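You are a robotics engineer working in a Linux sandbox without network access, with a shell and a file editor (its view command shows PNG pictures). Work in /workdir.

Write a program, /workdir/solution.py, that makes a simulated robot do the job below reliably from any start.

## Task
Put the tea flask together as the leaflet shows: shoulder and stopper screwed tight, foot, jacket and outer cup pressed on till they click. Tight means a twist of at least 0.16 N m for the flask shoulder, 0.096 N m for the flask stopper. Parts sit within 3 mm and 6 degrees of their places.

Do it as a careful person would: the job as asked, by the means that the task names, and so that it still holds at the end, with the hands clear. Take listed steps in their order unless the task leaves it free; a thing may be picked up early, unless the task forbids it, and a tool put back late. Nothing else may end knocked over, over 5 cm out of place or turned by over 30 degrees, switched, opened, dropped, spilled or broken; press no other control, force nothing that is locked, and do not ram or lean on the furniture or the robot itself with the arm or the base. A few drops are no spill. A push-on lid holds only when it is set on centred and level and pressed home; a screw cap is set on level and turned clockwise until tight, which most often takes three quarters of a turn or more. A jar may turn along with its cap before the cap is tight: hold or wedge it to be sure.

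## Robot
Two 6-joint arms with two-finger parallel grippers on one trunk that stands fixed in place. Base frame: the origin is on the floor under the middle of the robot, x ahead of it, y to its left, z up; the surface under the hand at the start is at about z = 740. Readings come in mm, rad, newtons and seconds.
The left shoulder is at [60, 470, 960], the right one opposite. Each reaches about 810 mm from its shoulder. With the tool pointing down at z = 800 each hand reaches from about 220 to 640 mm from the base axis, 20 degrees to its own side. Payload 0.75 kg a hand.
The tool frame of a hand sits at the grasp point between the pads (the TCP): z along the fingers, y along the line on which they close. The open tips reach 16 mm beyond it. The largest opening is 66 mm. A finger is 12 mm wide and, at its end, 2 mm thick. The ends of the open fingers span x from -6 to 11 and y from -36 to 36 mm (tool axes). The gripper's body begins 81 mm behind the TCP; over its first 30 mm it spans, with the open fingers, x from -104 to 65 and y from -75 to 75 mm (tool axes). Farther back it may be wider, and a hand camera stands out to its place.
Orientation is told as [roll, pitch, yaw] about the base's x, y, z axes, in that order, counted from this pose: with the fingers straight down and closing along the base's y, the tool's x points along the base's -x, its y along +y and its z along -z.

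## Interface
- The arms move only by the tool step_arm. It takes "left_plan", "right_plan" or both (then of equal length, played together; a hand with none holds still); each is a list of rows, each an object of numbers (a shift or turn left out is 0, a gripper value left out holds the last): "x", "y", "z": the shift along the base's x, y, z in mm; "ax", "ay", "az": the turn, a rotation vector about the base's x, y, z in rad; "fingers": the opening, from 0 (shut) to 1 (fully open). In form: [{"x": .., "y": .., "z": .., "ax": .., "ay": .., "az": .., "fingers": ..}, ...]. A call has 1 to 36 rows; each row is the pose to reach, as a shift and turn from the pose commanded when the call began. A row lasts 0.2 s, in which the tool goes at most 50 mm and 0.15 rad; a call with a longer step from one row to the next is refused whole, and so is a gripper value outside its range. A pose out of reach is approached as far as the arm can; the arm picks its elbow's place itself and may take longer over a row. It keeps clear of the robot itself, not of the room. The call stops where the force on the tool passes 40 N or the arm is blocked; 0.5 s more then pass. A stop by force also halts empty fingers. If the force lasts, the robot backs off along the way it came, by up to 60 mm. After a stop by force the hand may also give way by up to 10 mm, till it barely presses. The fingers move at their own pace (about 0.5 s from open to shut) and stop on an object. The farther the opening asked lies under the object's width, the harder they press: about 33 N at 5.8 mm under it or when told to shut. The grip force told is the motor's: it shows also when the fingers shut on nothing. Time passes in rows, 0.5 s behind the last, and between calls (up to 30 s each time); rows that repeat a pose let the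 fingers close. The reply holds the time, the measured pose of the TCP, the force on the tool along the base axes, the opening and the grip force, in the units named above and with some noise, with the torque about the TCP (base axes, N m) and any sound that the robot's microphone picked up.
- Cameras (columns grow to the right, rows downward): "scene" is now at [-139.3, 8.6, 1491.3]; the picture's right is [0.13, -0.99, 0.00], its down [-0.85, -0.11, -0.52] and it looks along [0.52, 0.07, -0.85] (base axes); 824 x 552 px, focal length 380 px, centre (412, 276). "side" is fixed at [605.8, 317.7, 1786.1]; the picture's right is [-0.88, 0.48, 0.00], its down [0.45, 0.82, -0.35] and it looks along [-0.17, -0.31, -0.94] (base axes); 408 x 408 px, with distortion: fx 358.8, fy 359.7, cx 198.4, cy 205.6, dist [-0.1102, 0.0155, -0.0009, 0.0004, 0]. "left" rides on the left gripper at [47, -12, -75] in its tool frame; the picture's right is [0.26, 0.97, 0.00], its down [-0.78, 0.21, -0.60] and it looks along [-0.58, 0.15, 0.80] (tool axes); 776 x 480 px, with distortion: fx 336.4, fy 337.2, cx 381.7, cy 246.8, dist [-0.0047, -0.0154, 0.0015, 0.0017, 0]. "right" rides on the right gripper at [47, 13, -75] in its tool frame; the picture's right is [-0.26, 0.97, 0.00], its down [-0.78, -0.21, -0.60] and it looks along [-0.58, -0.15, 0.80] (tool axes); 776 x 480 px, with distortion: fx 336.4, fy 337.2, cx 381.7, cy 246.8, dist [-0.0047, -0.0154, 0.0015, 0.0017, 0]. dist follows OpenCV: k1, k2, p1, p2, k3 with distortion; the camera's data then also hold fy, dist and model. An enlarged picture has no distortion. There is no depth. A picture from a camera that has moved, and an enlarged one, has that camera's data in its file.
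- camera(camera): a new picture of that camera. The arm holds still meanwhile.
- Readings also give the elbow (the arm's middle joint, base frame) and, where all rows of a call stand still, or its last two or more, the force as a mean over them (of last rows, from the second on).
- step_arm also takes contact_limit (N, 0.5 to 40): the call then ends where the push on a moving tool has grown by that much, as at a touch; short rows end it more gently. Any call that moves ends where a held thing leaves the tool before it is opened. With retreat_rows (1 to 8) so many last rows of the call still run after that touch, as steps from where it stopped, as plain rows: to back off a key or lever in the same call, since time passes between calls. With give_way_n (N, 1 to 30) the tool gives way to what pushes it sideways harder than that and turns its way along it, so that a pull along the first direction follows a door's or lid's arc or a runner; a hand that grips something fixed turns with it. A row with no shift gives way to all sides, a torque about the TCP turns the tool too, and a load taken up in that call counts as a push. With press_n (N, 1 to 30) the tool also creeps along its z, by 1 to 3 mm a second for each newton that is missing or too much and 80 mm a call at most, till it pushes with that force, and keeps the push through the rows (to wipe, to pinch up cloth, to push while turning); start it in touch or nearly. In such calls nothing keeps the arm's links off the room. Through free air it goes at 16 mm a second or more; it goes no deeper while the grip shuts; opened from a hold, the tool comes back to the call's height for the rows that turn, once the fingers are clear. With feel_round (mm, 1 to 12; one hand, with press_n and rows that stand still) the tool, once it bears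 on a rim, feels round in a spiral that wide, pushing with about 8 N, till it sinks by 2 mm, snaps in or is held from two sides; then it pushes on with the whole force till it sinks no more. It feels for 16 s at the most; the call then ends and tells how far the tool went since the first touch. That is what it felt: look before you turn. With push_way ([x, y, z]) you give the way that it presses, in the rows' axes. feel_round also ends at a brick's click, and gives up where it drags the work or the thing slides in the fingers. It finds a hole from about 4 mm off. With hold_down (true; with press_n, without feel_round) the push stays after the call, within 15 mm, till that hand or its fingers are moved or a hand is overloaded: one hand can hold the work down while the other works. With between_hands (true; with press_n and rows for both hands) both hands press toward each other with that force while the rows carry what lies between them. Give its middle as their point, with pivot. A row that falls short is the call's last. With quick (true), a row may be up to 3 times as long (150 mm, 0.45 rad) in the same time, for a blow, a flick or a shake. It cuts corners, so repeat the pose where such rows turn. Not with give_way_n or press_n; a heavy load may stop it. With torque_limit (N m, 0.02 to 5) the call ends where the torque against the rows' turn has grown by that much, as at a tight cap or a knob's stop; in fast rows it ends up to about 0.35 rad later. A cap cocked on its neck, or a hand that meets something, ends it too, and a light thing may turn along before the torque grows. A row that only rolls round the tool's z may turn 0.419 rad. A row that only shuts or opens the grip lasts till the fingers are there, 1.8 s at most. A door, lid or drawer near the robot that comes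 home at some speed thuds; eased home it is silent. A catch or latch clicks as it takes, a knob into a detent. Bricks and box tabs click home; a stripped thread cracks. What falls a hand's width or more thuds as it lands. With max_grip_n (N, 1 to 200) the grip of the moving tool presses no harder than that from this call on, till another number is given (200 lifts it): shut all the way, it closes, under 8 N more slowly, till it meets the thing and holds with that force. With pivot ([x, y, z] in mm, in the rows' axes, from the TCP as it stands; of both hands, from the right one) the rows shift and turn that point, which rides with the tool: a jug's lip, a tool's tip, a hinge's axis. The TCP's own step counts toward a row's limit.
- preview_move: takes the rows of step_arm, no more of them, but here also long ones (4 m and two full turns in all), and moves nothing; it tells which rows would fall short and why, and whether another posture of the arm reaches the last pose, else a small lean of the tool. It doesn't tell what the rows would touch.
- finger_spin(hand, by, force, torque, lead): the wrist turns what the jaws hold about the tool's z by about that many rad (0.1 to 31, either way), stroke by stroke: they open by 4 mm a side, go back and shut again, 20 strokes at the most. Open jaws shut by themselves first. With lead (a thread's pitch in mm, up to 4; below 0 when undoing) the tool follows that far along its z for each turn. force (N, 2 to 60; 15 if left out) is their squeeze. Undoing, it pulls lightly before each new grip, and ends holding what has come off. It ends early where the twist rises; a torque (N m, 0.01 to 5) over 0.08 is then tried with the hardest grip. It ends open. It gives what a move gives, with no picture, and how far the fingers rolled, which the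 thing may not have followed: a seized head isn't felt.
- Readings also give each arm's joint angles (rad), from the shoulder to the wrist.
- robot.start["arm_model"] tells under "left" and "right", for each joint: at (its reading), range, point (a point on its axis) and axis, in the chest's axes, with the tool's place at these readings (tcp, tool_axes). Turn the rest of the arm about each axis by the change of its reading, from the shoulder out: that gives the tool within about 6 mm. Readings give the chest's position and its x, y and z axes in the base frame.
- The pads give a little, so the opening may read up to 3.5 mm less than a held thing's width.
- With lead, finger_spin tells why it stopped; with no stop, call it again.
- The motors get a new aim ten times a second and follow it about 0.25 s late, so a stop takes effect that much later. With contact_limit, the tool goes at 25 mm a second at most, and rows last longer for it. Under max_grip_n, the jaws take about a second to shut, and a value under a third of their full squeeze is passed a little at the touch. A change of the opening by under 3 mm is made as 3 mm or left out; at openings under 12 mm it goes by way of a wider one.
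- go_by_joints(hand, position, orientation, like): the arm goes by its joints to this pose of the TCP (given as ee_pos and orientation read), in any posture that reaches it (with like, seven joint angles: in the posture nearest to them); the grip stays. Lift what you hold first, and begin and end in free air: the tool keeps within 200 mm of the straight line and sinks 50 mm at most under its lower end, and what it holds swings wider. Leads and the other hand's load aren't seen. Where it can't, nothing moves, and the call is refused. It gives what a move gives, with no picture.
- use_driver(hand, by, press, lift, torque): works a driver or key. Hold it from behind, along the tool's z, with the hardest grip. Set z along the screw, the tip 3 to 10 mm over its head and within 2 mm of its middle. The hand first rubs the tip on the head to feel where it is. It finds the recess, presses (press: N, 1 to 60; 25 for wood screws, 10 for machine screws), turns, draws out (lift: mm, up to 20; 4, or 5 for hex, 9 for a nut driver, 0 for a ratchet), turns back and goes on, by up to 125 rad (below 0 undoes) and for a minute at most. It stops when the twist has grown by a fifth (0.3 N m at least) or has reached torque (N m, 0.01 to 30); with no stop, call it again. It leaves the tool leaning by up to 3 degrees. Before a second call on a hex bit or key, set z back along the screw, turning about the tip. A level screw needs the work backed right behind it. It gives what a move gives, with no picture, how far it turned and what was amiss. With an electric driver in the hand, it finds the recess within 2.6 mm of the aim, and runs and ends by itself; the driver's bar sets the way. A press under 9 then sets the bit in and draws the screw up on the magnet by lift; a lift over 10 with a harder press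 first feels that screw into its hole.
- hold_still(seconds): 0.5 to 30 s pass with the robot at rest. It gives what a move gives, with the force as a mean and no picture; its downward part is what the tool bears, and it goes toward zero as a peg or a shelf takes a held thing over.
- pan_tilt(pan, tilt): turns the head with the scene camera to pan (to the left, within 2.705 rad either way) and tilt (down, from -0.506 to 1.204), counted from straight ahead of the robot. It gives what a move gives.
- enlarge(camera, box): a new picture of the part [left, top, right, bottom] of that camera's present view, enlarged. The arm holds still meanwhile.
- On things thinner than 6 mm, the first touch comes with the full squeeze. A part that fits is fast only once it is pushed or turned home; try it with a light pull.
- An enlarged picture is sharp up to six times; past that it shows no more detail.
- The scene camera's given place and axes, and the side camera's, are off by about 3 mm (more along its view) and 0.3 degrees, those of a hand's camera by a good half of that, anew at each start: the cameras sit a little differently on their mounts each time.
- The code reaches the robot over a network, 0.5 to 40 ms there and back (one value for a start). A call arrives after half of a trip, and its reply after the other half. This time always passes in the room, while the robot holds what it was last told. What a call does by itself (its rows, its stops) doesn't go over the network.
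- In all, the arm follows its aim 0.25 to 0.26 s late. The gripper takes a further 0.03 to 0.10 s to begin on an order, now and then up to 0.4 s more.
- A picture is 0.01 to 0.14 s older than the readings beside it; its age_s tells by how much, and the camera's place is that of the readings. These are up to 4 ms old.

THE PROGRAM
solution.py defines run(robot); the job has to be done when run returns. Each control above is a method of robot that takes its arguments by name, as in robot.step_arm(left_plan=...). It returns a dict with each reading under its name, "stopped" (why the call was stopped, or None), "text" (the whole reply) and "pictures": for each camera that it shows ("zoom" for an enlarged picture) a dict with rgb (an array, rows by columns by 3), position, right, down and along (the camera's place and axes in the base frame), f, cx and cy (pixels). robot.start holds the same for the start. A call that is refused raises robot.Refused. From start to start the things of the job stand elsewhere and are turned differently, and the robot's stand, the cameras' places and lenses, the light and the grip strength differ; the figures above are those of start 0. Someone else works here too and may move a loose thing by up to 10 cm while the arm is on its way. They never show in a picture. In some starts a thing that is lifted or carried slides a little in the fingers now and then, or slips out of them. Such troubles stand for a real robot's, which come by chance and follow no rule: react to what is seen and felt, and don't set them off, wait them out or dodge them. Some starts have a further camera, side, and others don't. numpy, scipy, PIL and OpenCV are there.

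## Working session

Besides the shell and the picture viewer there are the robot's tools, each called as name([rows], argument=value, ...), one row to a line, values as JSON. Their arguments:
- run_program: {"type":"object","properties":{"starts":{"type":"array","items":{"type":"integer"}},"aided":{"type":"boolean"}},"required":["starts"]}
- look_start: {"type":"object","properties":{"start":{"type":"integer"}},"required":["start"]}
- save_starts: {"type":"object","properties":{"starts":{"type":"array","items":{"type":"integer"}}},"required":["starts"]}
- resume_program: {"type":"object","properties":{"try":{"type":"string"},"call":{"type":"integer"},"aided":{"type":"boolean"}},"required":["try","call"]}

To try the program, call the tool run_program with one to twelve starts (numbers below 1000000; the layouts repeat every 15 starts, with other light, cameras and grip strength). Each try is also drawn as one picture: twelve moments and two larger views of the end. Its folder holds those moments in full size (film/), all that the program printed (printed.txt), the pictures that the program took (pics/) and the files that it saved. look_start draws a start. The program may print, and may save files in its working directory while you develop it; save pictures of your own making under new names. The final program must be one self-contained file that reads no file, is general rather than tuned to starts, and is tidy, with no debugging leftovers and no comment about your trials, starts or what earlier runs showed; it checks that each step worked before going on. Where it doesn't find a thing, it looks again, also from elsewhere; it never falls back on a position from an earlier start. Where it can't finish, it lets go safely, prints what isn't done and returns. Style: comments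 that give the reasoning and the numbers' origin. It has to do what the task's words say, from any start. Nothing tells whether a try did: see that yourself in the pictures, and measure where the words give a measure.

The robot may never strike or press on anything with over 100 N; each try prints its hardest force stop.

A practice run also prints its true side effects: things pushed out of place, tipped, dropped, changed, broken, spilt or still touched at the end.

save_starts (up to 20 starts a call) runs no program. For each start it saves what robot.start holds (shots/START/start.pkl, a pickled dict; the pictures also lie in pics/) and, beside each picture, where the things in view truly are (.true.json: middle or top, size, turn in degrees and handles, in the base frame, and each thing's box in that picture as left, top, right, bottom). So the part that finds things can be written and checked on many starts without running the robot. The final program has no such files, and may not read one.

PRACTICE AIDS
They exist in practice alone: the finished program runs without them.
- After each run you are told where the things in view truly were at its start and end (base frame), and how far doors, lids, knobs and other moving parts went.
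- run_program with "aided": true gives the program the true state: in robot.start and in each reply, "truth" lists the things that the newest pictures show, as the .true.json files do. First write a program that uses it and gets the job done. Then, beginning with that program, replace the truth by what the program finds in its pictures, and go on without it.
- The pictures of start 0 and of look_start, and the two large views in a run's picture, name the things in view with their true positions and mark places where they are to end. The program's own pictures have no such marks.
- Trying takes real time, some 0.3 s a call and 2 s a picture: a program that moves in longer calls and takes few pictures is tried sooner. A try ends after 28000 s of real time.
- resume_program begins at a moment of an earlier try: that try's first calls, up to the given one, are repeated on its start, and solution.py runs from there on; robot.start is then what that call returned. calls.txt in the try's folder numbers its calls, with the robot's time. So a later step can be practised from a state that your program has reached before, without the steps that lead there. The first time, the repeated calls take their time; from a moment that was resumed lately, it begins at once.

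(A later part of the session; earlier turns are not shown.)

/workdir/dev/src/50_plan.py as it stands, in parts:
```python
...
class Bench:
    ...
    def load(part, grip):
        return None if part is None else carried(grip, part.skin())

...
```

```bash
cd /workdir/dev && cat src/50_plan.py
```

```text
# ---------------------------------------------------------------- planning

# A way to take a part: the tool's pose in the part's frame and the width between the pads.
Grip = collections.namedtuple('Grip', 'cost tool width depth')
# The robot's own deck, in front of which the table begins.
DECK_FRONT, DECK_TOP = 155.0, 860.0
FLASK_HEIGHT = 250.0
# Room in mm round the hand: for work guided by a camera, and for blind moves.
NEAR, FAR = 11.0, 28.0


@functools.lru_cache
def hand_points(opening):
    """Points on the fingers, and on the rest of the hand."""
    skins = [slab.skin() for slab in hand_slabs(opening)]
    return np.concatenate(skins[:2]), np.concatenate(skins[2:])


def pillar(place, radius, height):
    thing = Part('pillar', [(0, 0), (radius, 0), (radius, height), (0, height)])
    thing.T = pose([place[0], place[1], TABLE])
    return thing


def cheapest(options, rate):
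    """The option with the least cost plus rating, and that sum. Options are (cost, option); the
    rating, which is slow to work out, is never negative, and infinite where it is of no use."""
    best, least = None, np.inf
    for cost, option in sorted(options, key=lambda pair: pair[0]):
        if cost >= least:
            break
        cost += rate(option)
        if cost < least:
            best, least = option, cost
    return best, least


def grips(part, arm, to_mount):
    """The ways to take a part as it lies. Leaning the hand adds reach, at a cost."""
    found = []

    def add(cost, R, point, behind, width, depth):
        # What is to be screwed has to lie on the wrist's axis, a little off the pads' middle.
        T = pose(point - R @ (TIP * [not (to_mount and part.twist), 1, 1] - behind * Z), R)
        found.append(Grip(cost, inv(part.T) @ T, width, depth))

    if abs(part.axis[2]) < 0.7:
        # On its side: across its axis, pitched along it or rolled round it.
        point = carried(part.T, part.pinch if part.long else part.height / 2 * Z)
        for flip, pitch, roll in itertools.product((0, np.pi), range(-45, 46, 15), (0, 15, -15, 26, -26, 34, -34, 41, -41)):
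            R = turn(roll * DEG * part.axis) @ tool_axes(bearing(part.axis) + flip, pitch * DEG)
            behind = part.behind if abs(roll) < 20 else 6
            if not to_mount or (abs(roll) < 20 and -0.55 < R[:, 2] @ part.axis < 0.05):
                add(0.25 * abs(roll) + 0.1 * abs(pitch), R, point, behind, part.width, behind + 0.6 * part.radius)
        return found
    leans = (0,) if to_mount and (part.twist or part.click) else (0, 10, 20) if to_mount else (0, 12, 22, 30, 37, 43, 48)
    outward = bearing(part.centre - arm.shoulder)
    # Inside a ring, a fingertip is in the way of what the ring goes over: it dips in only a little.
    eye, depth = part.shapes[-1].at.any(), 2.5 if to_mount else 5.0
    for lean, turn_by in itertools.product(leans, range(-165, 166, 15)):
        heading, cost = outward + turn_by * DEG, 0.3 * lean + 0.01 * abs(turn_by)
        R = tool_axes(heading, lean * DEG)
        if lean and abs(turn_by) > 45:
            continue
        if part.pinch and not (eye and abs(R[:, 1] @ part.T[:3, 0]) > 0.25):
            add(cost, R, carried(part.T, part.pinch), part.behind, part.width, part.height - part.pinch[2] + part.behind)
        for side in (1, -1) if part.wall and not (to_mount and part.pinch) else ():
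            point = part.T[:3, 3] + side * (part.radius - part.wall / 2) * R[:, 1] + (part.height - depth + 2) * Z
            if not eye or norm(point - carried(part.T, part.pinch)) > 38:
                add(cost + 3, R, point, 2, part.wall, depth)
    return found


def opening_for(width):
    return min(OPEN, width + 18)


class Bench:
    """What stands where on the table, and the room that leaves the arms.

    parts   the flask's parts        built  those that are in place, the boot first
    lumps   other, low things        walls  the ground taken by tall things, as a tree of points
    """

    def __init__(self, left, right):
        self.left, self.right = left, right
        self.parts, self.built, self.lumps, self.walls = flask_parts(), [], [], None

    def __getitem__(self, name):
        return next(part for part in self.parts if part.name == name)

    @property
    def site(self):
        return self.parts[0].T[:3, 3]

    def things(self):
        return [thing for thing in self.parts + self.lumps if thing.T is not None]

    def cloud(self, arm, postures, opening, load):
        """Points on the fingers with their load, on the rest of the hand, and along the forearm."""
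        elbow, wrist, R = arm.links(postures)
        front, back = hand_points(round(opening))
        if load is not None:
            front = np.r_[front, load]
        tcp = (wrist + WRIST * R[..., 2])[:, None]
        forearm = wrist[:, None] + np.linspace(0, 1, 10)[:, None] * (elbow - wrist)[:, None]
        return tcp + front @ R.transpose(0, 2, 1), tcp + back @ R.transpose(0, 2, 1), forearm

    @staticmethod
    def load(part, grip):
        return None if part is None else carried(grip, part.skin())

    def room(self, arm, postures, opening, load=None, touching=(), away=(), alone=False):
        """The least distance of the arm from anything, for each posture. The fingers, which the
        camera guides, get by with less, and they and their load may be `touching` some things.
        Things that are `away` by then are left out; so is the other arm, if this one is `alone`."""
        front, back, forearm = self.cloud(arm, postures, opening, load)
        other = self.right if arm is self.left else self.left
        clouds = self.cloud(other, [other.q], other.opening, self.load(other.held, other.grip))
        trees = [] if alone else [(cKDTree(np.r_[clouds[0][0], clouds[1][0]]), 8), (cKDTree(clouds[2][0]), 50)]
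        least = np.full(len(postures), 99.0)
        for points, slack in ((front, 6), (back, 0), (forearm, -45)):
            height = points[..., 2]
            gaps = [np.maximum(points[..., 0] - DECK_FRONT, height - DECK_TOP)]
            if points is not front or not touching:
                gaps.append(height - TABLE)
            if self.walls is not None:
                gaps.append(np.maximum(self.walls.query(points[..., :2], distance_upper_bound=90)[0], height - 1030))
            gaps += [tree.query(points, distance_upper_bound=130)[0] - radius for tree, radius in trees]
            low, high = points.min((0, 1)) - 170, points.max((0, 1)) + 170
            for thing in self.things():
                left_out = thing is arm.held or thing in away or (points is front and thing in touching)
                if not left_out and (thing.centre > low).all() and (thing.centre < high).all():
                    gaps.append(thing.distances(points))
            least = np.minimum(least, np.min(gaps, (0, 2)) + slack)
        return least

    def rate(self, arm, poses, opening, **context):
        """How awkward a way through these tool poses is; infinite where it is not free."""
        postures = [arm.posture(T) for T in poses]
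        if any(q is None for q in postures):
            return np.inf
        postures = np.array(postures)
        if np.ptp(postures[:, 3]) > 1.0:
            return np.inf
        room = self.room(arm, postures, opening, **context).min()
        # Near its limits a joint leaves no play for corrections.
        play = np.minimum(postures - LOWEST, HIGHEST - postures).min()
        return np.inf if room < NEAR else (0.5 * max(FAR - room, 0) + 40 * max(0.12 - play, 0)
                                           + 2 * np.abs(postures[:, 3]).max())

    def rate_grip(self, arm, part, grip, **context):
        T, opening = part.T @ grip.tool, opening_for(grip.width)
        if carried(T, hand_points(round(opening))[0])[:, 2].min() < TABLE + 1.5:
            return np.inf
        return self.rate(arm, [T, backed(T, 25), backed(T, grip.depth + 35), shifted(T, 40 * Z)], opening,
                         touching=[part], **context)

    def mounting(self, part, grip, **context):
        """The part's pose in the flask, turned so that the left hand, which holds it at `grip`,
        has room all the way down, and its fingers do not hide it from the cameras."""
        heights = np.linspace(part.seat, part.gates[0] + 15, 6)
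        outward = bearing(self.site - self.left.shoulder)
        options = []
        for yaw in np.arange(24) * 15 * DEG:
            T = pose(self.site, turn(yaw * Z))
            R = T[:3, :3] @ grip[:3, :3].T
            heading = bearing(R[:, 2] if part.long else -R[:, 0])
            wanted = outward if part.long else VIEW_HEADING
            options.append((5 * angle_between(level(heading), level(wanted)), T))

        def rate(T):
            return self.rate(self.left, [shifted(T, h * Z) @ inv(grip) for h in heights], opening_for(part.width or part.wall),
                             load=self.load(part, grip), touching=self.built, **context)
        return cheapest(options, rate)

    def plan_mount(self, part):
        """A grip by which the left hand can take the part and put it in, or None."""
        def rate(grip):
            cost = self.rate_grip(self.left, part, grip, alone=True)
            # From straight above, a round part ends up in the fingers the same whatever the heading.
            kind = tuple(inv(grip.tool)[:3, 2:].round(1).ravel())
            if cost < np.inf and kind not in known:
                known[kind] = self.mounting(part, inv(grip.tool), away=[part], alone=True)[1]
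            return cost + known.get(kind, 0)
        known = {}
        return cheapest([(grip.cost, grip) for grip in grips(part, self.left, True)], rate)[0]

    def gap(self, points, but=()):
        """How far the points are from the nearest thing."""
        gaps = [thing.distances(points) for thing in self.things() if thing not in but]
        return np.min(gaps + [self.walls.query(points[..., :2])[0]] if self.walls is not None else gaps, 0)

    def places(self, part, arm, spots):
        """Free poses for the part, as it lies now but turned about the vertical, with costs."""
        lying = pose(part.T[:3, 3] - part.centre * [1, 1, 0], part.T[:3, :3])
        facing, skin = bearing(part.centre - arm.shoulder), part.skin()[::2]
        options = [(cost + 0.02 * abs(more),
                    pose([*spot, 0], turn((bearing(spot - arm.shoulder[:2]) - facing + more * DEG) * Z)) @ lying)
                   for cost, spot in spots for more in (0, 45, -45, 90, -90, 135, -135, 180)]
        gaps = self.gap(np.array([carried(T, skin) for _, T in options]), [part]).min(1)
        return [(cost + 0.3 * max(55 - gap, 0), T) for (cost, T), gap in zip(options, gaps) if gap > 14]

    def spots(self, part, site, reach):
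        """Points of the table, with costs, that are well off the site and within reach of the left hand."""
        grid = np.array(list(itertools.product(range(250, 620, 22), range(-200, 620, 22))), float)
        far, apart = norm(grid - self.left.shoulder[:2], axis=1), norm(grid - site[:2], axis=1)
        apart -= part.height / 2 if part.long else part.radius
        cost = 0.01 * norm(grid - part.centre[:2], axis=1) + 0.04 * (far - 480).clip(0) + 0.15 * (150 - apart).clip(0)
        return [(cost[i], grid[i]) for i in np.flatnonzero((apart > 100) & (far > 290) & (far < reach))]

    def plan_ferry(self, part, spots, check, arms):
        """An arm, a grip and a pose on one of the spots at which the part passes the check."""
        def rate(T):
            tool = T @ grip.tool
            cost = np.inf if len(refused) > 15 else self.rate(
                arm, [tool, shifted(tool, 40 * Z), backed(tool, grip.depth + 25)], opening_for(grip.width),
                touching=[part], away=[part], alone=True)
            if cost < np.inf:
                was, part.T = part.T, T
                passed, part.T = check(part), was
                if not passed:
                    refused.append(T)
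                    return np.inf
            return cost

        options = sorted(((grip.cost + self.rate_grip(arm, part, grip, alone=True), arm, grip)
                          for arm in arms for grip in grips(part, arm, False)), key=lambda option: option[0])
        tried, places, best = collections.Counter(), {}, (np.inf, None)
        for cost, arm, grip in options:
            # Grips that lean alike reach alike: two of a kind are enough to try.
            kind, refused = (arm.name, round((part.T @ grip.tool)[2, 2], 2)), []
            tried[kind] += 1
            if cost < best[0] - 6 and tried[kind] <= 2:
                if arm not in places:
                    places[arm] = self.places(part, arm, spots)
                goal, more = cheapest(places[arm], rate)
                if cost + more < best[0]:
                    best = cost + more, (arm, grip, goal)
        return best[1]

    def route(self, arm, goal):
        """Postures that lead to the goal: straight there, or by way of ends lifted and drawn in."""
        context = dict(opening=arm.opening, load=self.load(arm.held, arm.grip))
        ends = np.array([arm.aim, goal])
        end_room, end_places = self.room(arm, ends, **context), [arm.tool(q)[:3, 3] for q in ends]

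        @functools.lru_cache
        def spare(a, b):
            way = np.linspace(a, b, int(np.abs(np.subtract(a, b)).max() / 0.05) + 2)
            _, wrist, R = arm.links(way)
            # Close to its ends a move may have as little room as they have.
            allowed = [room - 3 + 0.15 * norm(wrist + WRIST * R[..., 2] - place, axis=1)
                       for room, place in zip(end_room, end_places)]
            return (self.room(arm, way, **context) - np.minimum(np.min(allowed, 0), FAR)).min()

        def lifted(q):
            T, inward = arm.tool(q), -level(q[0])
            ways = [(h + abs(k), arm.posture(shifted(T, h * Z + k * inward))) for h, k in
                    ((60, 0), (120, 20), (40, 80), (180, 70), (120, 140), (250, 130), (320, 200), (160, -80))]
            return [(0, [])] + [(cost, [tuple(via)]) for cost, via in ways if via is not None]

        start, goal = tuple(arm.aim), tuple(goal)
        options = [(a + b, [start, *first, *last, goal]) for a, first in lifted(arm.aim) for b, last in lifted(ends[1])]

        def rate(stops):
            lack = -min(spare(a, b) for a, b in zip(stops, stops[1:]))
            return np.inf if lack > 10 else 100 * max(lack, 0)
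        stops = cheapest(options, rate)[0]
        if stops is None:
            raise Trouble(f'the {arm.name} arm has no free way')
        return [np.array(stop) for stop in stops[1:]]


# The scene camera looks along +x and the right hand's along about 60 degrees: with this heading
# of the left hand both see between its fingers and past its own camera.
VIEW_HEADING = 40 * DEG
```

```bash
cd /workdir/dev && cat src/70_job.py
```

```text
# --------------------------------------------------------------------- job

# Resting there, the arms leave the scene camera a free view of the table.
REST = {'left': pose((340, 640, 1020), DOWN), 'right': pose((320, -540, 1020), DOWN)}


class Job:
    """The left hand puts every part in. The right one brings parts within its reach, lends it
    a view from the side, and holds the flask while it screws."""

    def __init__(self, robot):
        self.robot = robot
        self.left, self.right = self.arms = Arm(robot, 'left'), Arm(robot, 'right')
        self.bench = Bench(self.left, self.right)
        self.watching = None
        if restore(self): return  #dbg
        for arm in self.arms:
            arm.settle(arm.posture(REST[arm.name]))
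            arm.fingers(OPEN)
        self.eyes = Eyes(robot, self.arms)
        for arm in self.arms:
            self.eyes.calibrate(arm)

    # ---- moving about

    def travel(self, arm, T):
        goal = arm.posture(T)
        if goal is None:
            raise Trouble(f'the {arm.name} arm cannot reach there')
        if arm is self.right:
            self.watching = None
        route = self.bench.route(arm, goal)
        arm.forget()
        arm.swing(route)

    def rest(self, arm):
        if norm(arm.T[:3, 3] - REST[arm.name][:3, 3]) > 40:
            self.travel(arm, REST[arm.name])

    def neighbours(self, point, but=()):
        return [thing.body() for thing in self.bench.things()
                if thing not in but and norm((thing.centre - point)[:2]) < 170]

    # ---- taking and setting down

    def sight(self, arm, part, reach):
        """Finds the part in the hand's own picture, which shows where the hand truly is."""
        size = 1.4 * max(2 * part.radius, part.height) + 30 + 2 * reach
        view = self.eyes.from_hand(arm, part.centre, size, reach / 3, reach / 8 * DEG)
        bodies, others = [part.body()], self.neighbours(part.centre, [part, *self.bench.built])
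        if self.bench.built:
            on_flask = norm((part.centre - self.bench.site)[:2]) < 20 and part is not self.bench.built[0]
            (bodies if on_flask else others).append(self.flask(part.centre, but=part, slide=0))
        support = search([view], bodies, others, [(bodies[-1], view, sideways(view, reach))])
        show(f'sight {part.name}', [view], bodies, others)  #dbg
        log('sight', arm.name, part.name, view.offset()[:3], view.offset()[3:] / DEG, 'support', support)  #dbg
        if support < 0.6:
            raise Trouble(f'the {part.name} is not where it was')
        self.eyes.learn(arm, view)

    def close_in(self, arm, part, grip):
        """Brings the open fingers round the part in three stages, looking at each."""
        self.travel(arm, backed(part.T @ grip.tool, grip.depth + 35))
        arm.fingers(opening_for(grip.width))
        self.sight(arm, part, 28)
        for back, tolerance in ((grip.depth + 35, 7.0), (grip.depth + 6, 1.8), (0, 1.1)):
            for attempt in range(6):
                goal = backed(part.T @ grip.tool, back)
                miss = carried(inv(goal), carried(arm.T, TIP)) - TIP
                tilt = angle_between(arm.T[:3, 2], goal[:3, 2])
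                log('  miss', back, miss, tilt / DEG)  #dbg
                if np.abs(miss * [1, 1, 0.8]).max() < tolerance * (1 + attempt / 5) and tilt < tolerance * DEG:
                    break
                arm.home_in(goal, TIP, tolerance)
                self.sight(arm, part, 8)
            else:
                raise Trouble(f'the hand does not get round the {part.name}')

    def take(self, arm, part, grip):
        self.close_in(arm, part, grip)
        arm.fingers(0, part.squeeze)
        log('gripped', part.name, arm.opening, grip.width)  #dbg
        # The pads give, so the opening reads up to 3.5 mm too little.
        if not max(grip.width - 6, 0.3) < arm.opening < grip.width + 3:
            raise Trouble(f'the fingers missed the {part.name}')
        arm.held, arm.grip = part, inv(arm.T) @ part.T
        arm.slide(shifted(arm.T, 40 * Z))
        self.check_grip(arm)

    def check_grip(self, arm):
        """Measures how the part lies in the fingers."""
        part = arm.held
        view = self.eyes.from_hand(arm, part.centre, 1.4 * max(2 * part.radius, part.height) + 40)
        body = part.body(2.0, 3 * DEG)
        support = search([view], [body], [], [(body, body, sideways(view, 5))])
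        show(f'held {part.name}', [view], [body])  #dbg
        log('held', part.name, body.offset()[:3], body.offset()[3:] / DEG, support, arm.opening, true(part))  #dbg
        if support < 0.5:
            raise Trouble(f'the {part.name} has slid in the fingers')
        part.T, arm.grip = body.T, inv(arm.T) @ body.T

    def lower(self, arm, depths):
        """Goes down to these depths in turn; tells whether it came to bear on something. On the
        way down through free air, friction reads as 2 to 3 N; a touch adds 1.5 N for each mm."""
        start, free = arm.tool(arm.aim), [3.5]
        for depth in depths:
            arm.slide(shifted(start, -depth * Z), touching=True, free_yaw=True)
            log('  lower', depth, arm.T[:3, 3] - start[:3, 3] + depth * Z, arm.force)  #dbg
            if arm.force[2] > np.median(free) + 3.2 or arm.T[2, 3] - start[2, 3] + depth > 5:
                arm.bear(shifted(start, (arm.T[2, 3] - start[2, 3]) * Z), 0)
                return True
            free.append(arm.force[2])
        return False

    def let_go(self, arm, depth):
        """Opens the fingers and draws them back clear of the part."""
        arm.held = None
        arm.fingers(opening_for(arm.opening))
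        arm.slide(backed(arm.T, depth + 25))

    def set_down(self, arm, grip, goal):
        part = arm.held
        self.travel(arm, shifted(goal, 40 * Z) @ inv(arm.grip))
        arm.slide(shifted(goal, 12 * Z) @ inv(arm.grip))
        if not self.lower(arm, np.arange(2, 33, 2.5)):
            raise Trouble(f'the {part.name} did not meet the table')
        part.T = pose(np.r_[part.T[:2, 3], goal[2, 3]], goal[:3, :3])
        self.let_go(arm, grip.depth)

    def ferry(self, part, plan):
        arm, grip, goal = plan
        log('ferry', part.name, arm.name, 'lean', np.arccos(-(part.T @ grip.tool)[2, 2]) / DEG, part.centre, '->', goal[:3, 3])  #dbg
        self.rest(self.right if arm is self.left else self.left)
        self.take(arm, part, grip)
        self.set_down(arm, grip, goal)
        arm.slide(shifted(arm.T, 50 * Z), pace=20)
        self.locate(part)

    def bring_near(self, part, site):
        """Moves a part to where the left hand can mount it from, or at least take it."""
        bench = self.bench

        def in_reach(part):
            return any(bench.rate_grip(self.left, part, grip, alone=True) < np.inf for grip in grips(part, self.left, False))
        reach = 560 if part.twist or part.click or part.long else 630
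        plan = (bench.plan_ferry(part, bench.spots(part, site, reach), bench.plan_mount, self.arms)
                or bench.plan_ferry(part, bench.spots(part, site, 700), in_reach, [self.right]))
        if plan is None:
            raise Trouble(f'no hand can move the {part.name}')
        self.ferry(part, plan)

    def locate(self, part):
        """Looks at a part where it should be."""
        view = self.eyes.from_head(part.centre, 250)
        body, others = part.body((10, 10, 0), (0, 0, 0.1)), self.neighbours(part.centre, [part])
        support = search([view], [body], others, [(body, body, on_table(25))])
        show(f'locate {part.name}', [view], [body], others)  #dbg
        log('locate', part.name, body.offset()[:2], support)  #dbg
        if support > 0.6:
            part.T = body.T

    # ---- putting in

    def watch(self, height):
        """Brings the right hand's camera to look at the flask at that height, from nearly level,
        through the gap between its open fingers."""
        if self.watching is not None and abs(self.watching - height) < 45:
            return False
        arm, middle = self.right, self.bench.site + height * Z
        camera = self.eyes.mounts[arm.name][:3, 3]
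        options = []
        for aside, lean, distance in itertools.product((0, 15, -15, 30, -30), (46, 38, 30, 22), (225, 260)):
            R = tool_axes(bearing(middle - arm.shoulder) + aside * DEG, lean * DEG)
            T = pose(middle - R @ (camera + distance * unit(TIP - camera)), R)
            options.append((0.1 * abs(aside) + 0.3 * (46 - lean) + 0.05 * distance, T))
        T = cheapest(options, lambda T: self.bench.rate(arm, [T], OPEN))[0]
        if T is None:
            raise Trouble('the right hand finds no place to look from')
        if arm.opening < OPEN - 3:
            arm.fingers(OPEN)
        self.travel(arm, T)
        self.watching = height
        return True

    def flask(self, middle, but=None, slide=3):
        """What is built so far as one body, which may have slid on the table."""
        site = self.bench.site
        shapes = [shape.moved(carried(part.T, shape.at) - shape.at - site)
                  for part in self.bench.built if part is not but for shape in part.shapes]
        return Body(shapes, pose(site), (slide, slide, 0), 0, middle - site)

    def inspect(self, part, height, reach):
        """Measures the part, which may be `reach` mm off, and its host from two sides."""
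        bench, host = self.bench, self.bench[part.host]
        moved = self.watch(height)
        middle = bench.site + (height + 5) * Z
        views = [self.eyes.from_hand(self.right, middle, 220 if moved else 160, *((8, 2.5 * DEG) if moved else (1.5, 0.4 * DEG))),
                 self.eyes.from_head(middle, 200)]
        flask, loose = self.flask(middle), part.body(reach / 2, min(reach / 3, 3) * DEG)
        others = self.neighbours(middle, [part, *bench.built])
        search(views, [flask, loose], others, [(flask, views[0], sideways(views[0], 35 if moved else 6)),
                                               (loose, loose, reach * np.eye(3))])
        # The host has some play of its own; the liner, which stands on its pip, may lean.
        slid, lean = flask.offset()[:3], (2 * DEG, 2 * DEG, 0) if host.name == 'liner' else 0
        bodies = [Body(host.shapes, shifted(host.T, slid), (1, 1, 0.5), lean), loose]
        if len(bench.built) > 1:
            flask = self.flask(middle, host)
            flask.T = shifted(flask.T, slid)
            bodies.append(flask)
        fit(views, bodies, others, (4, 3, 2, 1.4, 1, 1))
        supports = [view.support(body, bodies + others) for view in views for body in bodies[:2]]
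        show(f'inspect {part.name}', views, bodies, others)  #dbg
        log('inspect', part.name, 'flask', flask.offset()[:2], 'host', bodies[0].offset()[:2], 'loose', loose.offset()[:3], loose.offset()[3:] / DEG, 'cam', views[0].offset()[:3], views[0].offset()[3:] / DEG, np.array(supports).ravel())  #dbg
        if supports[1][0] < 0.5:
            raise Trouble(f'the {part.name} cannot be made out')
        for built in bench.built:
            built.T = shifted(built.T, flask.offset()[:3])
        host.T, part.T = shifted(bodies[0].T, -bodies[0].offset()[2] * Z), loose.T
        self.eyes.learn(self.right, views[0])
        if self.left.held:
            self.left.learn(part.T @ inv(self.left.grip))
            self.left.grip = inv(self.left.T) @ part.T

    def in_line(self, part, height):
        """The part's pose when upright at that height, with its base on its host's axis."""
        host = self.bench[part.host]
        up = min(TABLE + height - host.T[2, 3], host.height)
        return pose(np.r_[carried(host.T, up * Z)[:2], TABLE + height], turn_onto(part.axis, Z) @ part.T[:3, :3])

    def line_up(self, part, height, tolerance):
        arm = self.left
        for attempt in range(9):
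            goal = self.in_line(part, height)
            miss, tilt = part.T[:3, 3] - goal[:3, 3], angle_between(part.axis, Z)
            log('  line', height, miss, tilt / DEG, arm.force)  #dbg
            if norm(miss[:2]) < tolerance * (1 + attempt / 8) and abs(miss[2]) < 2 + tolerance and tilt < 1.5 * tolerance * DEG:
                return
            if abs(miss[2]) < 1.5:
                goal[2, 3] = part.T[2, 3]
            arm.home_in(goal @ inv(arm.grip), arm.grip[:3, 3], tolerance + 1.5 * Z, free_yaw=not part.wall)
            self.inspect(part, height, 5)
        raise Trouble(f'the {part.name} does not come in line')

    def press(self, arm, most, travel):
        """Pushes straight down, harder and harder, following the part as it goes in, till it
        has gone that far or has clicked."""
        line, arm.heard = arm.tool(arm.aim), ''
        top, push, last = arm.T[2, 3], 0, arm.T[2, 3]
        for _ in range(30):
            if arm.T[2, 3] > last - 1:
                push += 4
            if push > most or 'snap' in arm.heard or top - arm.T[2, 3] > travel:
                break
            last = arm.T[2, 3]
            arm.bear(shifted(line, (last - line[2, 3]) * Z), push)
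            log('  press', push, arm.T[:3, 3] - line[:3, 3], arm.force, arm.moment)  #dbg
        arm.bear(shifted(line, (arm.T[2, 3] - line[2, 3]) * Z), 1)

    def excess(self, part):
        return part.T[2, 3] - TABLE - part.seat

    def hold_flask(self):
        """The right hand takes the jacket from the side, under the loop."""
        arm, jacket, options = self.right, self.bench['jacket'], []
        for aside, lean, height in itertools.product(range(-30, 31, 10), (74, 82), (92, 84)):
            R = tool_axes(bearing(jacket.centre - arm.shoulder) + aside * DEG, lean * DEG)
            T = pose(carried(jacket.T, height * Z) - R @ (TIP - 10 * Z), R)
            options.append((0.1 * abs(aside), Grip(0, inv(jacket.T) @ T, jacket.width, 30)))
        grip = cheapest(options, lambda grip: self.bench.rate(
            arm, [backed(jacket.T @ grip.tool, back) for back in (0, 30, 65)], OPEN, touching=self.bench.built))[0]
        if grip is None:
            raise Trouble('the right hand has no room to hold the flask')
        self.close_in(arm, jacket, grip)
        arm.fingers(0)
        log('holding', arm.opening, arm.force)  #dbg

    def push_down(self, part):
        """Pushes a ring home with a fingertip on either side of what it goes over."""
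        arm, top = self.left, self.excess(part) + part.seat + part.height + 4
        R = turn_onto(arm.T[:3, 2], -Z) @ arm.T[:3, :3]
        T = pose(self.in_line(part, top)[:3, 3] - R @ TIP, R)
        opening = 2 * part.radius - 1.6 * part.wall
        self.close_in(arm, part, Grip(0, inv(part.T) @ T, opening - 18, -20))
        way = self.excess(part) + 4
        self.lower(arm, np.arange(2, way + 3, 2.5))
        self.press(arm, part.push, arm.T[2, 3] - T[2, 3] + way + 3)
        arm.slide(shifted(T, 15 * Z))

    def screw(self, part):
        arm = self.left
        self.hold_flask()
        arm.held = None
        for stroke in range(6):
            while arm.aim[5] < HIGHEST[5] - 0.3:
                step = 0.25
                q = arm.solve(shifted(arm.tool(arm.aim), -3 * step / (2 * np.pi) * Z), arm.aim)
                q[5] += step
                try:
                    arm.follow([arm.aim, q], touching=True)
                except Trouble as trouble:
                    log(trouble)
                log('  turn', arm.q[5], (arm.read - arm.order)[5] / DEG, arm.T[:3, 3], arm.force, arm.moment[2], self.robot.hold_still(seconds=0.5)['right_moment'][2], true(part)[5:30], true(part)[-30:])  #dbg
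                if abs(arm.moment[2]) > 0.45:
                    break
            if abs(arm.moment[2]) > 0.45:
                break
            arm.fingers(part.width + 12)
            arm.swing([np.r_[arm.aim[:5], LOWEST[5] + 0.1]])
            arm.fingers(0)
        arm.fingers(part.width + 12)
        self.let_go(self.right, 40)

    def enter(self, part):
        """Lowers the part through its narrowest entry. The clearance of about 1 mm is little more
        than the arm's play, so where the part lands on the rim it is lifted and lined up anew."""
        arm, gate = self.left, part.gates[-1]
        for attempt in range(6):
            self.line_up(part, gate, 0.8)
            way, rim = self.excess(part), part.T[2, 3] - TABLE - gate + 3
            self.lower(arm, np.unique(np.r_[np.arange(rim - 1, min(rim + 7, way), 1.8), np.arange(way, rim + 7, -5),
                                            way + np.array([2.5, 5, 7.5])]))
            self.inspect(part, (gate + part.seat) / 2, 5)
            log('landed', part.name, self.excess(part), true(part))  #dbg
            if part.T[2, 3] - TABLE < gate - 5:
                return
            arm.slide(shifted(arm.T, 6 * Z))
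            self.inspect(part, gate, 5)
        raise Trouble(f'the {part.name} does not go in')

    def put_in(self, part, grip):
        arm, bench = self.left, self.bench
        goal, hover = bench.mounting(part, arm.grip)[0], part.gates[0] + 15
        if goal is None:
            raise Trouble(f'the left hand has no room to put the {part.name} in')
        self.travel(arm, shifted(goal, hover * Z) @ inv(arm.grip))
        if not part.long:
            self.check_grip(arm)
        self.inspect(part, hover - 10, 24 if part.long else 15)
        self.line_up(part, hover, 6)
        for gate in part.gates[:-1]:
            self.line_up(part, gate, 2.0 if part.long else 1.3)
        self.enter(part)
        if part.click or (part.pinch and self.excess(part) > 1.5 and not part.twist):
            self.press(arm, part.push, self.excess(part) + 3)
            self.inspect(part, part.seat + 10, 5)
            log('pressed', part.name, self.excess(part), true(part))  #dbg
        if part.twist:
            self.screw(part)
        self.let_go(arm, grip.depth + (20 if part.long else 0))
        self.inspect(part, part.seat + 10, 5 + max(self.excess(part), 0))
        if not part.pinch and self.excess(part) > 1.5:
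            self.push_down(part)
            self.inspect(part, part.seat + 10, 5 + max(self.excess(part), 0))
        log('seated', part.name, part.T[:3, 3] - bench.site - part.seat * Z, angle_between(part.axis, Z) / DEG, true(part))  #dbg
        part.T = shifted(part.T, -self.excess(part) * Z)

    def mount(self, part):
        bench = self.bench
        while (grip := bench.plan_mount(part)) is None:
            self.bring_near(part, bench.site)
        self.rest(self.right)
        self.take(self.left, part, grip)
        self.put_in(part, grip)
        bench.built.append(part)

    def prepare(self):
        bench, boot = self.bench, self.bench['boot']
        site = np.array([*SITE, TABLE])
        for part in bench.parts[1:]:
            if part.distances(site + 10 * Z) < 85:
                self.ferry(part, bench.plan_ferry(part, bench.spots(part, site, 560), lambda part: True, self.arms))
        self.ferry(boot, bench.plan_ferry(boot, [(0, site[:2])], lambda part: True, self.arms))
        bench.built.append(boot)


def run(robot):
    robot = Spy(robot)  #dbg
    job = Job(robot)
    if EXP: return experiment(job)  #dbg
    if not job.bench.built:
        truth_survey(job)  #dbg
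        job.prepare()
    for part in job.bench.parts[len(job.bench.built):]:
        checkpoint(job, part.name)  #dbg
        job.mount(part)
        if part.name == STOP_AFTER: break  #dbg
```

```bash
cd /workdir/dev && cat build.py hooks.py exp.py off.py dbg.py cases.py ov.py t3.py load.py
```

```text
"""python3 build.py final | python3 build.py KEY=VALUE ..."""
import glob, sys
src = [open(f).read().strip('\n') for f in sorted(glob.glob('/workdir/dev/src/*.py'))]
text = '\n\n\n'.join(src) + '\n'
if sys.argv[1:] == ['final']:
    text = ''.join(l for l in text.splitlines(True) if not l.rstrip().endswith('#dbg'))
else:
    cfg = dict(EXP='None', RESUME='None', STOP_AFTER='None', SITE='(390, 120)'); cfg.update(a.split('=', 1) for a in sys.argv[1:])
    text += '\n\n' + ''.join(f'{k} = {v}\n' for k, v in cfg.items()) + open('/workdir/dev/hooks.py').read() + (open('/workdir/dev/exp.py').read() if cfg['EXP'] != 'None' else '')
compile(text, 'solution.py', 'exec')
open('/workdir/solution.py', 'w').write(text); print(len(text.splitlines()), 'lines')
import os, pickle, sys, time, re
sys.path.insert(0, '/workdir/dev')
import dbg as _dbg
np.set_printoptions(precision=2, suppress=True, linewidth=250, floatmode='fixed')
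OFFLINE = False; CALLS = [0]; LAST = {}; T0 = time.time(); SEEN = {}
class Spy:
    def __init__(self, robot):
        self.r, self.start, self.Refused = robot, robot.start, robot.Refused
        for t in robot.start.get('truth', []): SEEN[t['name']] = t
        if not OFFLINE: pickle.dump(dict(robot.start, pictures={}), open('start.pkl', 'wb'))
    def __getattr__(self, name):
        def call(**kw):
            CALLS[0] += 1
            reply = getattr(self.r, name)(**kw)
            for t in reply.get('truth', []): SEEN[t['name']] = t
            if not OFFLINE:
                slim = dict(reply, pictures={k: dict(p, rgb=cv2.imencode('.png', p['rgb'], [16, 1])[1]) for k, p in reply.get('pictures', {}).items() if name in ('camera', 'enlarge')})
                with open('replies.pkl', 'ab') as f: pickle.dump((CALLS[0], name, kw, slim), f)
            LAST['t'] = reply.get('t', LAST.get('t'))
            s = sounds(reply.get('text', ''))
            if s or reply.get('stopped'): log('  !!', name, s, reply.get('stopped'))
            return reply
        return call
def sounds(text):
    return [l for l in text.split('\n') if l and not re.match(r'(t:|left_|right_|chest|head pan|left joints|right joints|stops so far|stopped in|taken|enlarged|[0-9.]+ times)', l) and 'picture' not in l]
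def log(*a):
    print(CALLS[0], *[f'{x:.2f}' if isinstance(x, (float, np.floating)) else x for x in a], flush=True)
def show(tag, views, bodies, others=()):
    os.makedirs('o', exist_ok=True)
    ims = [_dbg.overlay(v, bodies, others) for v in views]
    ims = [np.pad(i, ((0, 552 - i.shape[0]), (0, 0), (0, 0))) for i in ims]
    cv2.imwrite(f"o/{CALLS[0]:04d}_{tag.replace(' ', '_')}.jpg", np.hstack(ims)[..., ::-1], [1, 88])
def truth_survey(job):
    job.eyes.robot.camera(camera='scene')
    for p in job.bench.parts:
        p.T = _dbg.true_pose(SEEN[_dbg.TRUE[p.name]], p.height)
    if 'liner block' in SEEN: job.bench.lumps = [pillar(SEEN['liner block']['centre'], 48, 24)]
    for p in job.bench.parts: job.locate(p)
    job.bench.walls = cKDTree([(680, y) for y in range(-330, 130, 10)])
def checkpoint(job, tag):
    b = job.bench
    S = dict(arms=[{k: (v.name if k == 'held' and v else v) for k, v in a.__dict__.items() if k != 'robot'} for a in job.arms],
             parts={p.name: p.T for p in b.parts}, built=[p.name for p in b.built], lumps=[(l.T[:3, 3], l.radius, l.height) for l in b.lumps],
             walls=None if b.walls is None else b.walls.data, eyes=(job.eyes.lenses, job.eyes.mounts), calls=CALLS[0], watching=job.watching)
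    if not OFFLINE: pickle.dump(S, open(f"ck_{tag.replace(' ', '_')}.pkl", 'wb'))
    log('==== checkpoint', tag, f"sim {LAST.get('t')} real {time.time() - T0:.0f} cpu {time.process_time():.0f}")
def restore(job):
    if not RESUME: return False
    S = pickle.load(open(RESUME, 'rb')); b = job.bench
    for a, d in zip(job.arms, S['arms']):
        a.__dict__.update(d); a.held = a.held and b[a.held]
    for p in b.parts: p.T = S['parts'][p.name]
    b.built = [b[n] for n in S['built']]
    for p in b.built: p.T[2, 3] = TABLE + p.seat
    pass; b.lumps = [pillar(*l) for l in S['lumps']]; b.walls = None if S['walls'] is None else cKDTree(S['walls'])
    job.eyes = Eyes.__new__(Eyes); job.eyes.robot, job.eyes.arms = job.robot, job.arms; job.eyes.lenses, job.eyes.mounts = S['eyes']
    CALLS[0] = S['calls']; job.watching = S['watching']
    return True
def true(part):
    t = SEEN.get(_dbg.TRUE[part.name])
    return t and f"TRUE {t['centre']} size {t['size']} tilt {t['tilt']} yaw {t['yaw']} z {t['foot_top_z']}"
def trace(arm, was, path, touching):
    if OFFLINE: return
    with open('trace.pkl', 'ab') as f: pickle.dump(dict(call=CALLS[0], arm=arm.name, side0=was[0], side=arm.side, q0=was[1], aim0=path[0], aim=path[-1], q=arm.q, lag=arm.read - arm.order, touching=touching, n=len(path)), f)
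def experiment(job):
    v = job.eyes.overview(); job.robot.camera(camera='scene')
    v.image = None
    pickle.dump(dict(rgb=v.rgb, f=v.f, cx=v.origin[0] + .5, cy=v.origin[1] + .5, position=v.T[:3, 3], right=v.T[:3, 0], down=v.T[:3, 1], along=v.T[:3, 2], truth=SEEN), open('overview.pkl', 'wb'))
"""Offline: the program's globals with a job restored from a checkpoint."""
import glob, pickle, subprocess
from load import load
G=load(); G.update(EXP=None,RESUME=None,STOP_AFTER=None,SITE=(390,120)); exec(open('/workdir/dev/hooks.py').read(),G); G['OFFLINE']=True; globals().update(G); import dbg
class Fake:
    Refused=Exception
    def __init__(s,n=0): s.start=pickle.load(open(f'/workdir/shots/{n}/start.pkl','rb'))
def job_at(run,tag):
    G['RESUME']=glob.glob(f'/workdir/runs/{run}*/ck_{tag}.pkl')[0]
    return Job(Fake())
def traces(run):
    out=[]
    with open(glob.glob(f'/workdir/runs/{run}*/trace.pkl')[0],'rb') as f:
        while True:
            try: out.append(pickle.load(f))
            except EOFError: return out
def replies(run):
    out={}
    with open(glob.glob(f'/workdir/runs/{run}*/replies.pkl')[0],'rb') as f:
        while True:
            try: r=pickle.load(f); out[r[0]]=r[1:]
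            except EOFError: return out
def unpack(reply):
    return dict(reply,pictures={k:dict(p,rgb=cv2.imdecode(p['rgb'],1)) for k,p in reply['pictures'].items()})
class End(BaseException): pass
class Replay:
    """Gives back the recorded replies; stops where the program asks for something else."""
    class Refused(Exception): pass
    def __init__(s,run,stop=1e9):
        s.rec=replies(run); s.stop=stop; d=glob.glob(f'/workdir/runs/{run}*')[0]
        s.start=pickle.load(open(d+'/start.pkl' if os.path.exists(d+'/start.pkl') else '/workdir/shots/0/start.pkl','rb'))
    def __getattr__(s,name):
        def call(**kw):
            n=G['CALLS'][0]
            if n>s.stop or n not in s.rec or s.rec[n][0]!=name: raise End(f'{n} {name} vs {s.rec.get(n,[None])[0]}')
            return unpack(s.rec[n][2])
        return call
def replay(run,ck=None,stop=1e9):
    """ck: (run, tag) of the checkpoint to begin at"""
    G['RESUME']=ck and glob.glob(f'/workdir/runs/{ck[0]}*/ck_{ck[1]}.pkl')[0]; G['CALLS'][0]=0
    os.makedirs('/workdir/runs/999_replay',exist_ok=True); os.chdir('/workdir/runs/999_replay'); subprocess.run('rm -rf o',shell=True)
    try: G['run'](Replay(run,stop))
    except End as e: print('END',e)
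import numpy as np, cv2
def overlay(view,bodies,others=(),scale=1,g=0.7):
    im=np.clip((view.rgb/255.)**g*260,0,255).astype('uint8')
    if scale!=1: im=cv2.resize(im,None,fx=scale,fy=scale,interpolation=cv2.INTER_CUBIC)
    cols=[(0,255,0),(255,0,255),(0,255,255),(255,255,0)]
    for i,b in enumerate(bodies):
        _,px,_,o=view.edges_of(b,[*bodies,*others])
        for (u,v) in ((px+.5)*scale).astype(int): im[v,u]=cols[i%4]; im[max(v-1,0),u]=cols[i%4]; im[v,max(u-1,0)]=cols[i%4]
    return im
TRUE={'boot':'flask boot','foot':'flask foot','cushion':'liner cushion','liner':'steel liner','jacket':'flask jacket','loop':'carry loop','gasket':'neck gasket','strainer':'tea strainer','shoulder':'flask shoulder','stopper':'flask stopper','inner cup':'inner cup','outer cup':'outer cup','block':'liner block'}
def true_pose(t,height):
    from scipy.spatial.transform import Rotation
    c=np.array(t['centre'],float); y=np.radians(t['yaw']); T=np.eye(4); n=t['name']
    if t['tilt']>45:
        R=Rotation.from_euler('ZY',[y+(1.5*np.pi if 'liner' in n else np.pi),np.radians(t['tilt'])]).as_matrix()
    else: R=Rotation.from_euler('z',y).as_matrix()
    if 'loop' in n: c=c-15*R[:,0]
    T[:3,:3]=R; T[:3,3]=c-R[:,2]*height/2
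    if t['tilt']<=45: T[2,3]=740
    return T
from off import *
import copy
def cases(run,ck,stop=1e9,quiet=True):
    """Inputs of every show() call in a replay."""
    out={}; old=G['show'],G['log']
    G['show']=lambda tag,views,bodies,others=(): out.__setitem__(G['CALLS'][0],copy.deepcopy((tag,views,bodies,list(others))))
    if quiet: G['log']=lambda *a: None
    try: replay(run,ck,stop)
    except Trouble as e: print(e)
    G['show'],G['log']=old
    return out
def crop(view,bodies,others,point,half,scale=3):
    u,v=view.project(np.array(point))[0].astype(int); im=dbg.overlay(view,bodies,others,scale,g=0.9)
    im=np.pad(im,((half*scale,)*2,(half*scale,)*2,(0,0)))
    return im[v*scale:(v+2*half)*scale,u*scale:(u+2*half)*scale]
def tune(samples,make,p0,steps=(0.6,0.3,0.15),free=None):
    """samples: (views, body, blockers); make(params)->shapes. Coordinate ascent on the summed edge score."""
    def score(p):
        tot=n=0
        for views,body,others in samples:
            b=copy.copy(body); b.shapes=make(p); fit([View.__new__(View).__class__ and copy.copy(v) for v in views][:0] or [],[],[],()) 
            vs=[copy.copy(v) for v in views]
            for v in vs: v.spread=v.spread*0+1e-5; v.first=v.T
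            fit(vs,[b],others,(2,1.4,1,1))
            for v in vs:
                _,px,ac,o=v.edges_of(b,others,3)
                if len(px)>5:
                    m,w=v.match(px,ac,1.0); tot+=(w*np.exp(-.5*(m/0.8)**2)).sum(); n+=len(px)
        return tot/n
    p=np.array(p0,float); best=score(p); print('start',best)
    for st in steps:
        for _ in range(3):
            moved=False
            for i in free or range(len(p)):
                for d in (st,-st):
                    q=p.copy(); q[i]+=d; s=score(q)
                    if s>best+1e-3: p,best,moved=q,s,True; break
            if not moved: break
        print(st,p,best)
    return p
"""ov.py RUN scale cols n1 n2 ... : montage of overlays"""
import sys,glob,cv2
from mont import mont
run=sorted(glob.glob(f'/workdir/runs/{sys.argv[1]}*'))[0]
fs=[f for n in sys.argv[4:] for f in sorted(glob.glob(f'{run}/o/{int(n):04d}_*'))]
mont([cv2.imread(f)[...,::-1] for f in fs],int(sys.argv[3]),'a',float(sys.argv[2]),[f.split('/')[-1][:-4] for f in fs])
from off import *
import sys
R=replies(sys.argv[1]); last={}
for n,(name,kw,r) in R.items():
    for t in r.get('truth',[]):
        if t['name'] in sys.argv[2:] and last.get(t['name'])!=(t['centre'],t['yaw'],t['tilt']):
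            last[t['name']]=(t['centre'],t['yaw'],t['tilt']); print(n,name,t['name'],last[t['name']])
    if name=='step_arm': print(n,'   ',r['left_ee_pos'],r['left_ft_force'],r['left_opening'],r['left_gripper_force'],r['left_elbow'])
import glob,sys
def load(upto=99):
    g={}
    for f in sorted(glob.glob('/workdir/dev/src/*.py')):
        if int(f.split('/')[-1][:2])<=upto: exec(compile(open(f).read(),f,'exec'),g)
    g['np'].set_printoptions(precision=2,suppress=True,linewidth=200,sign=' ',floatmode='fixed')
    return g
def undist(pic):
    import numpy as np, cv2
    K=np.array([[pic['f'],0,pic['cx']],[0,pic['fy'],pic['cy']],[0,0,1]]); K2=K.copy(); K2[1,1]=pic['f']
    return dict(pic,rgb=cv2.undistort(pic['rgb'],K,np.array(pic['dist'],float),None,K2))
```

View /workdir/pics/leaf.png

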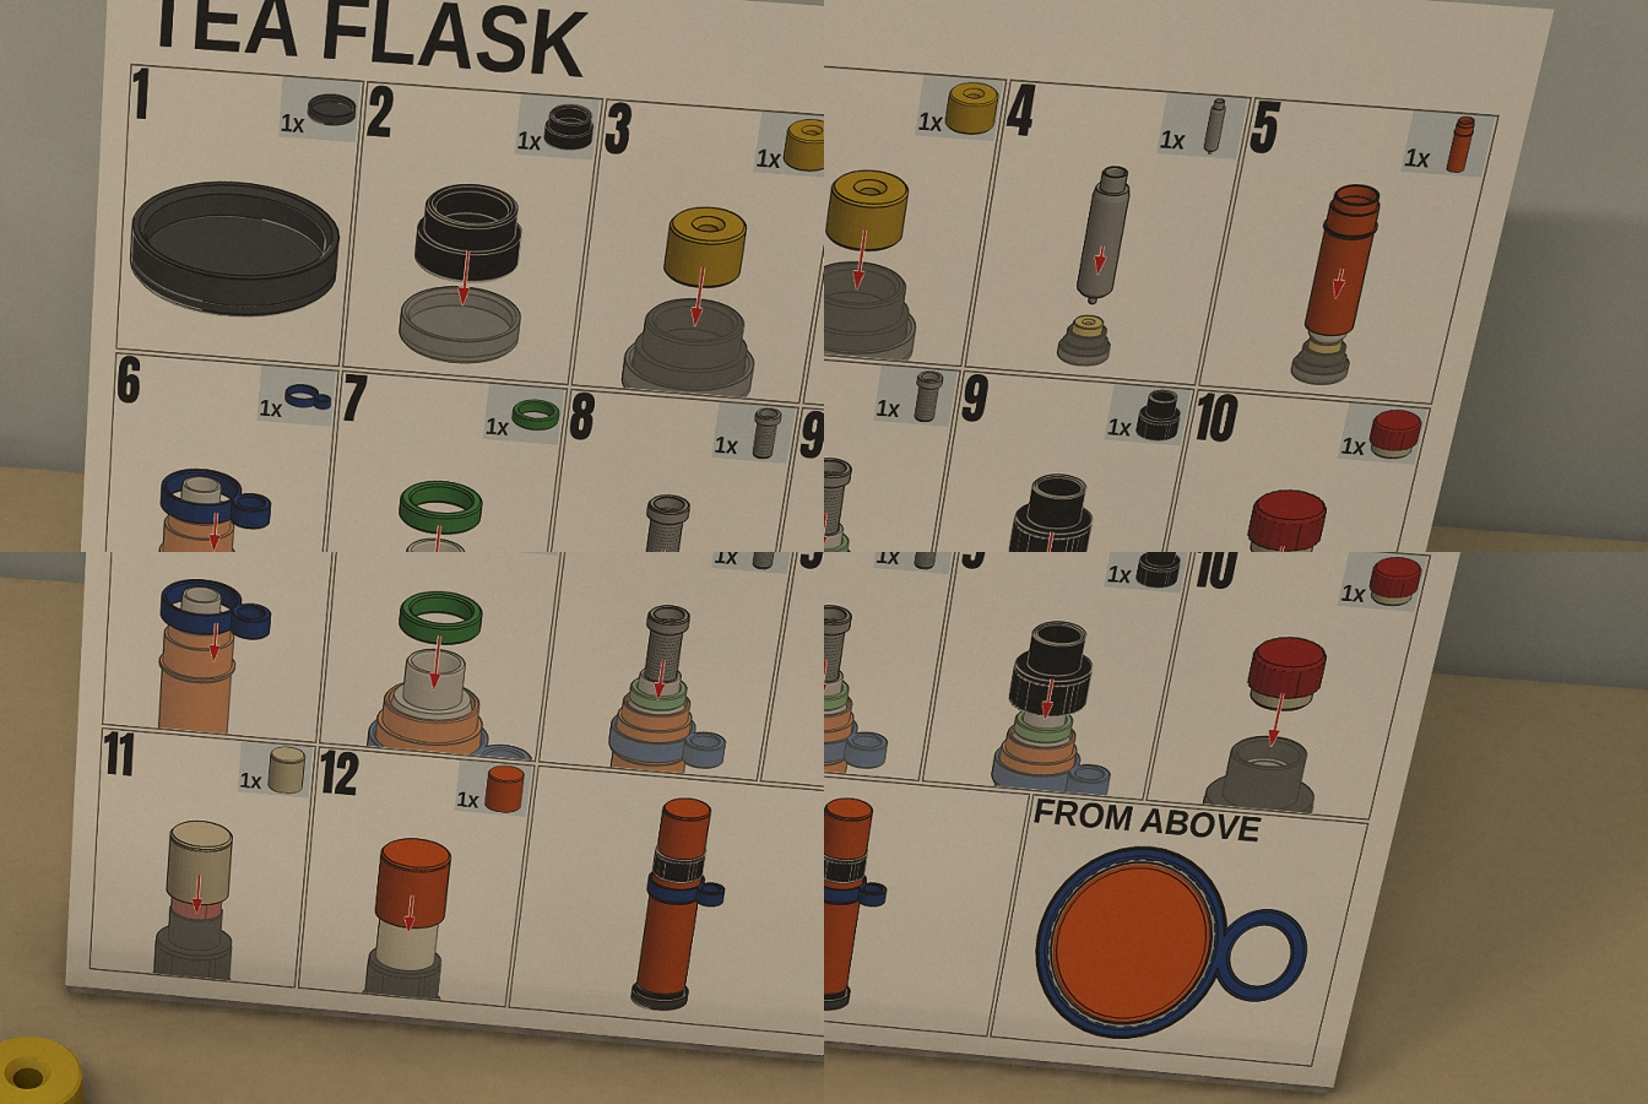

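```bash
cd /workdir && ls runs | tail -30; ls runs/022_start1; cat shots/0/pics/*scene.true.json | python3 -c "
import json,sys
d=json.load(sys.stdin)
for t in (d if isinstance(d,list) else d.get('things',d)): print(t)
" | cut -c1-330
```

```text
002_start0
003_start0
004_start0
005_start0
006_start0
007_start0
008_start0
009_start0
010_start0
011_start0
012_start0
013_start0
014_start0
015_start0
016_start0
017_start0
018_start0
019_start0
020_start0
021_start0
022_start1
022_start10
022_start2
022_start3
022_start4
022_start5
022_start6
022_start8
999_replay
calls.txt
film
film.png
o
overview.pkl
pics
printed.txt
replies.pkl
solution.py
start.pkl
{'name': 'flask boot', 'centre': [537.0, 70.0, 746.0], 'size': [69.0, 69.0, 13.0], 'yaw': 22.0, 'tilt': 0, 'foot_top_z': [740.0, 753.0], 'box': [405, 193, 432, 215]}
{'name': 'liner cushion', 'centre': [631.0, 151.0, 752.0], 'size': [40.0, 38.0, 24.0], 'yaw': -52.0, 'tilt': 0, 'foot_top_z': [740.0, 764.0], 'box': [385, 166, 397, 182]}
{'name': 'steel liner', 'centre': [375.0, 269.0, 764.0], 'size': [47.0, 47.0, 170.0], 'yaw': -146.0, 'tilt': 90, 'foot_top_z': [740.0, 787.0], 'box': [291, 224, 362, 262]}
{'name': 'carry loop', 'centre': [457.0, -291.0, 748.0], 'size': [98.0, 68.0, 16.0], 'yaw': 63.0, 'tilt': 0, 'foot_top_z': [740.0, 756.0], 'box': [543, 229, 584, 258]}
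{'name': 'neck gasket', 'centre': [393.0, -18.0, 745.0], 'size': [45.0, 45.0, 10.0], 'yaw': 147.0, 'tilt': 0, 'foot_top_z': [740.0, 750.0], 'box': [439, 244, 458, 261]}
{'name': 'tea strainer', 'centre': [522.0, -10.0, 767.0], 'size': [33.0, 33.0, 54.0], 'yaw': -5.0, 'tilt': 0, 'foot_top_z': [740.0, 794.0], 'box': [444, 193, 457, 216]}
{'name': 'inner cup', 'centre': [449.0, -174.0, 764.0], 'size': [49.0, 49.0, 47.0], 'yaw': 50.0, 'tilt': 0, 'foot_top_z': [740.0, 787.0], 'box': [503, 222, 528, 250]}
{'name': 'flask foot', 'centre': [537.0, 203.0, 755.0], 'size': [59.0, 59.0, 30.0], 'yaw': -169.0, 'tilt': 0, 'foot_top_z': [740.0, 770.0], 'box': [356, 186, 380, 209]}
{'name': 'flask jacket', 'centre': [277.0, 268.0, 772.0], 'size': [65.0, 65.0, 158.0], 'yaw': 101.0, 'tilt': 89, 'foot_top_z': [737.0, 806.0], 'box': [277, 259, 355, 292]}
{'name': 'flask shoulder', 'centre': [291.0, -50.0, 767.0], 'size': [60.0, 60.0, 54.0], 'yaw': 9.0, 'tilt': 0, 'foot_top_z': [740.0, 794.0], 'box': [446, 272, 474, 304]}
{'name': 'flask stopper', 'centre': [609.0, -89.0, 753.0], 'size': [39.0, 39.0, 26.0], 'yaw': -34.0, 'tilt': 0, 'foot_top_z': [740.0, 766.0], 'box': [474, 179, 489, 195]}
{'name': 'outer cup', 'centre': [377.0, 471.0, 766.0], 'size': [57.0, 57.0, 52.0], 'yaw': -74.0, 'tilt': 0, 'foot_top_z': [740.0, 792.0], 'box': [229, 217, 261, 249]}
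{'name': 'liner block', 'centre': [610.0, 290.0, 752.0], 'size': [70.0, 70.0, 24.0], 'yaw': -90.0, 'tilt': 0, 'foot_top_z': [740.0, 764.0], 'box': [325, 162, 355, 189]}
```

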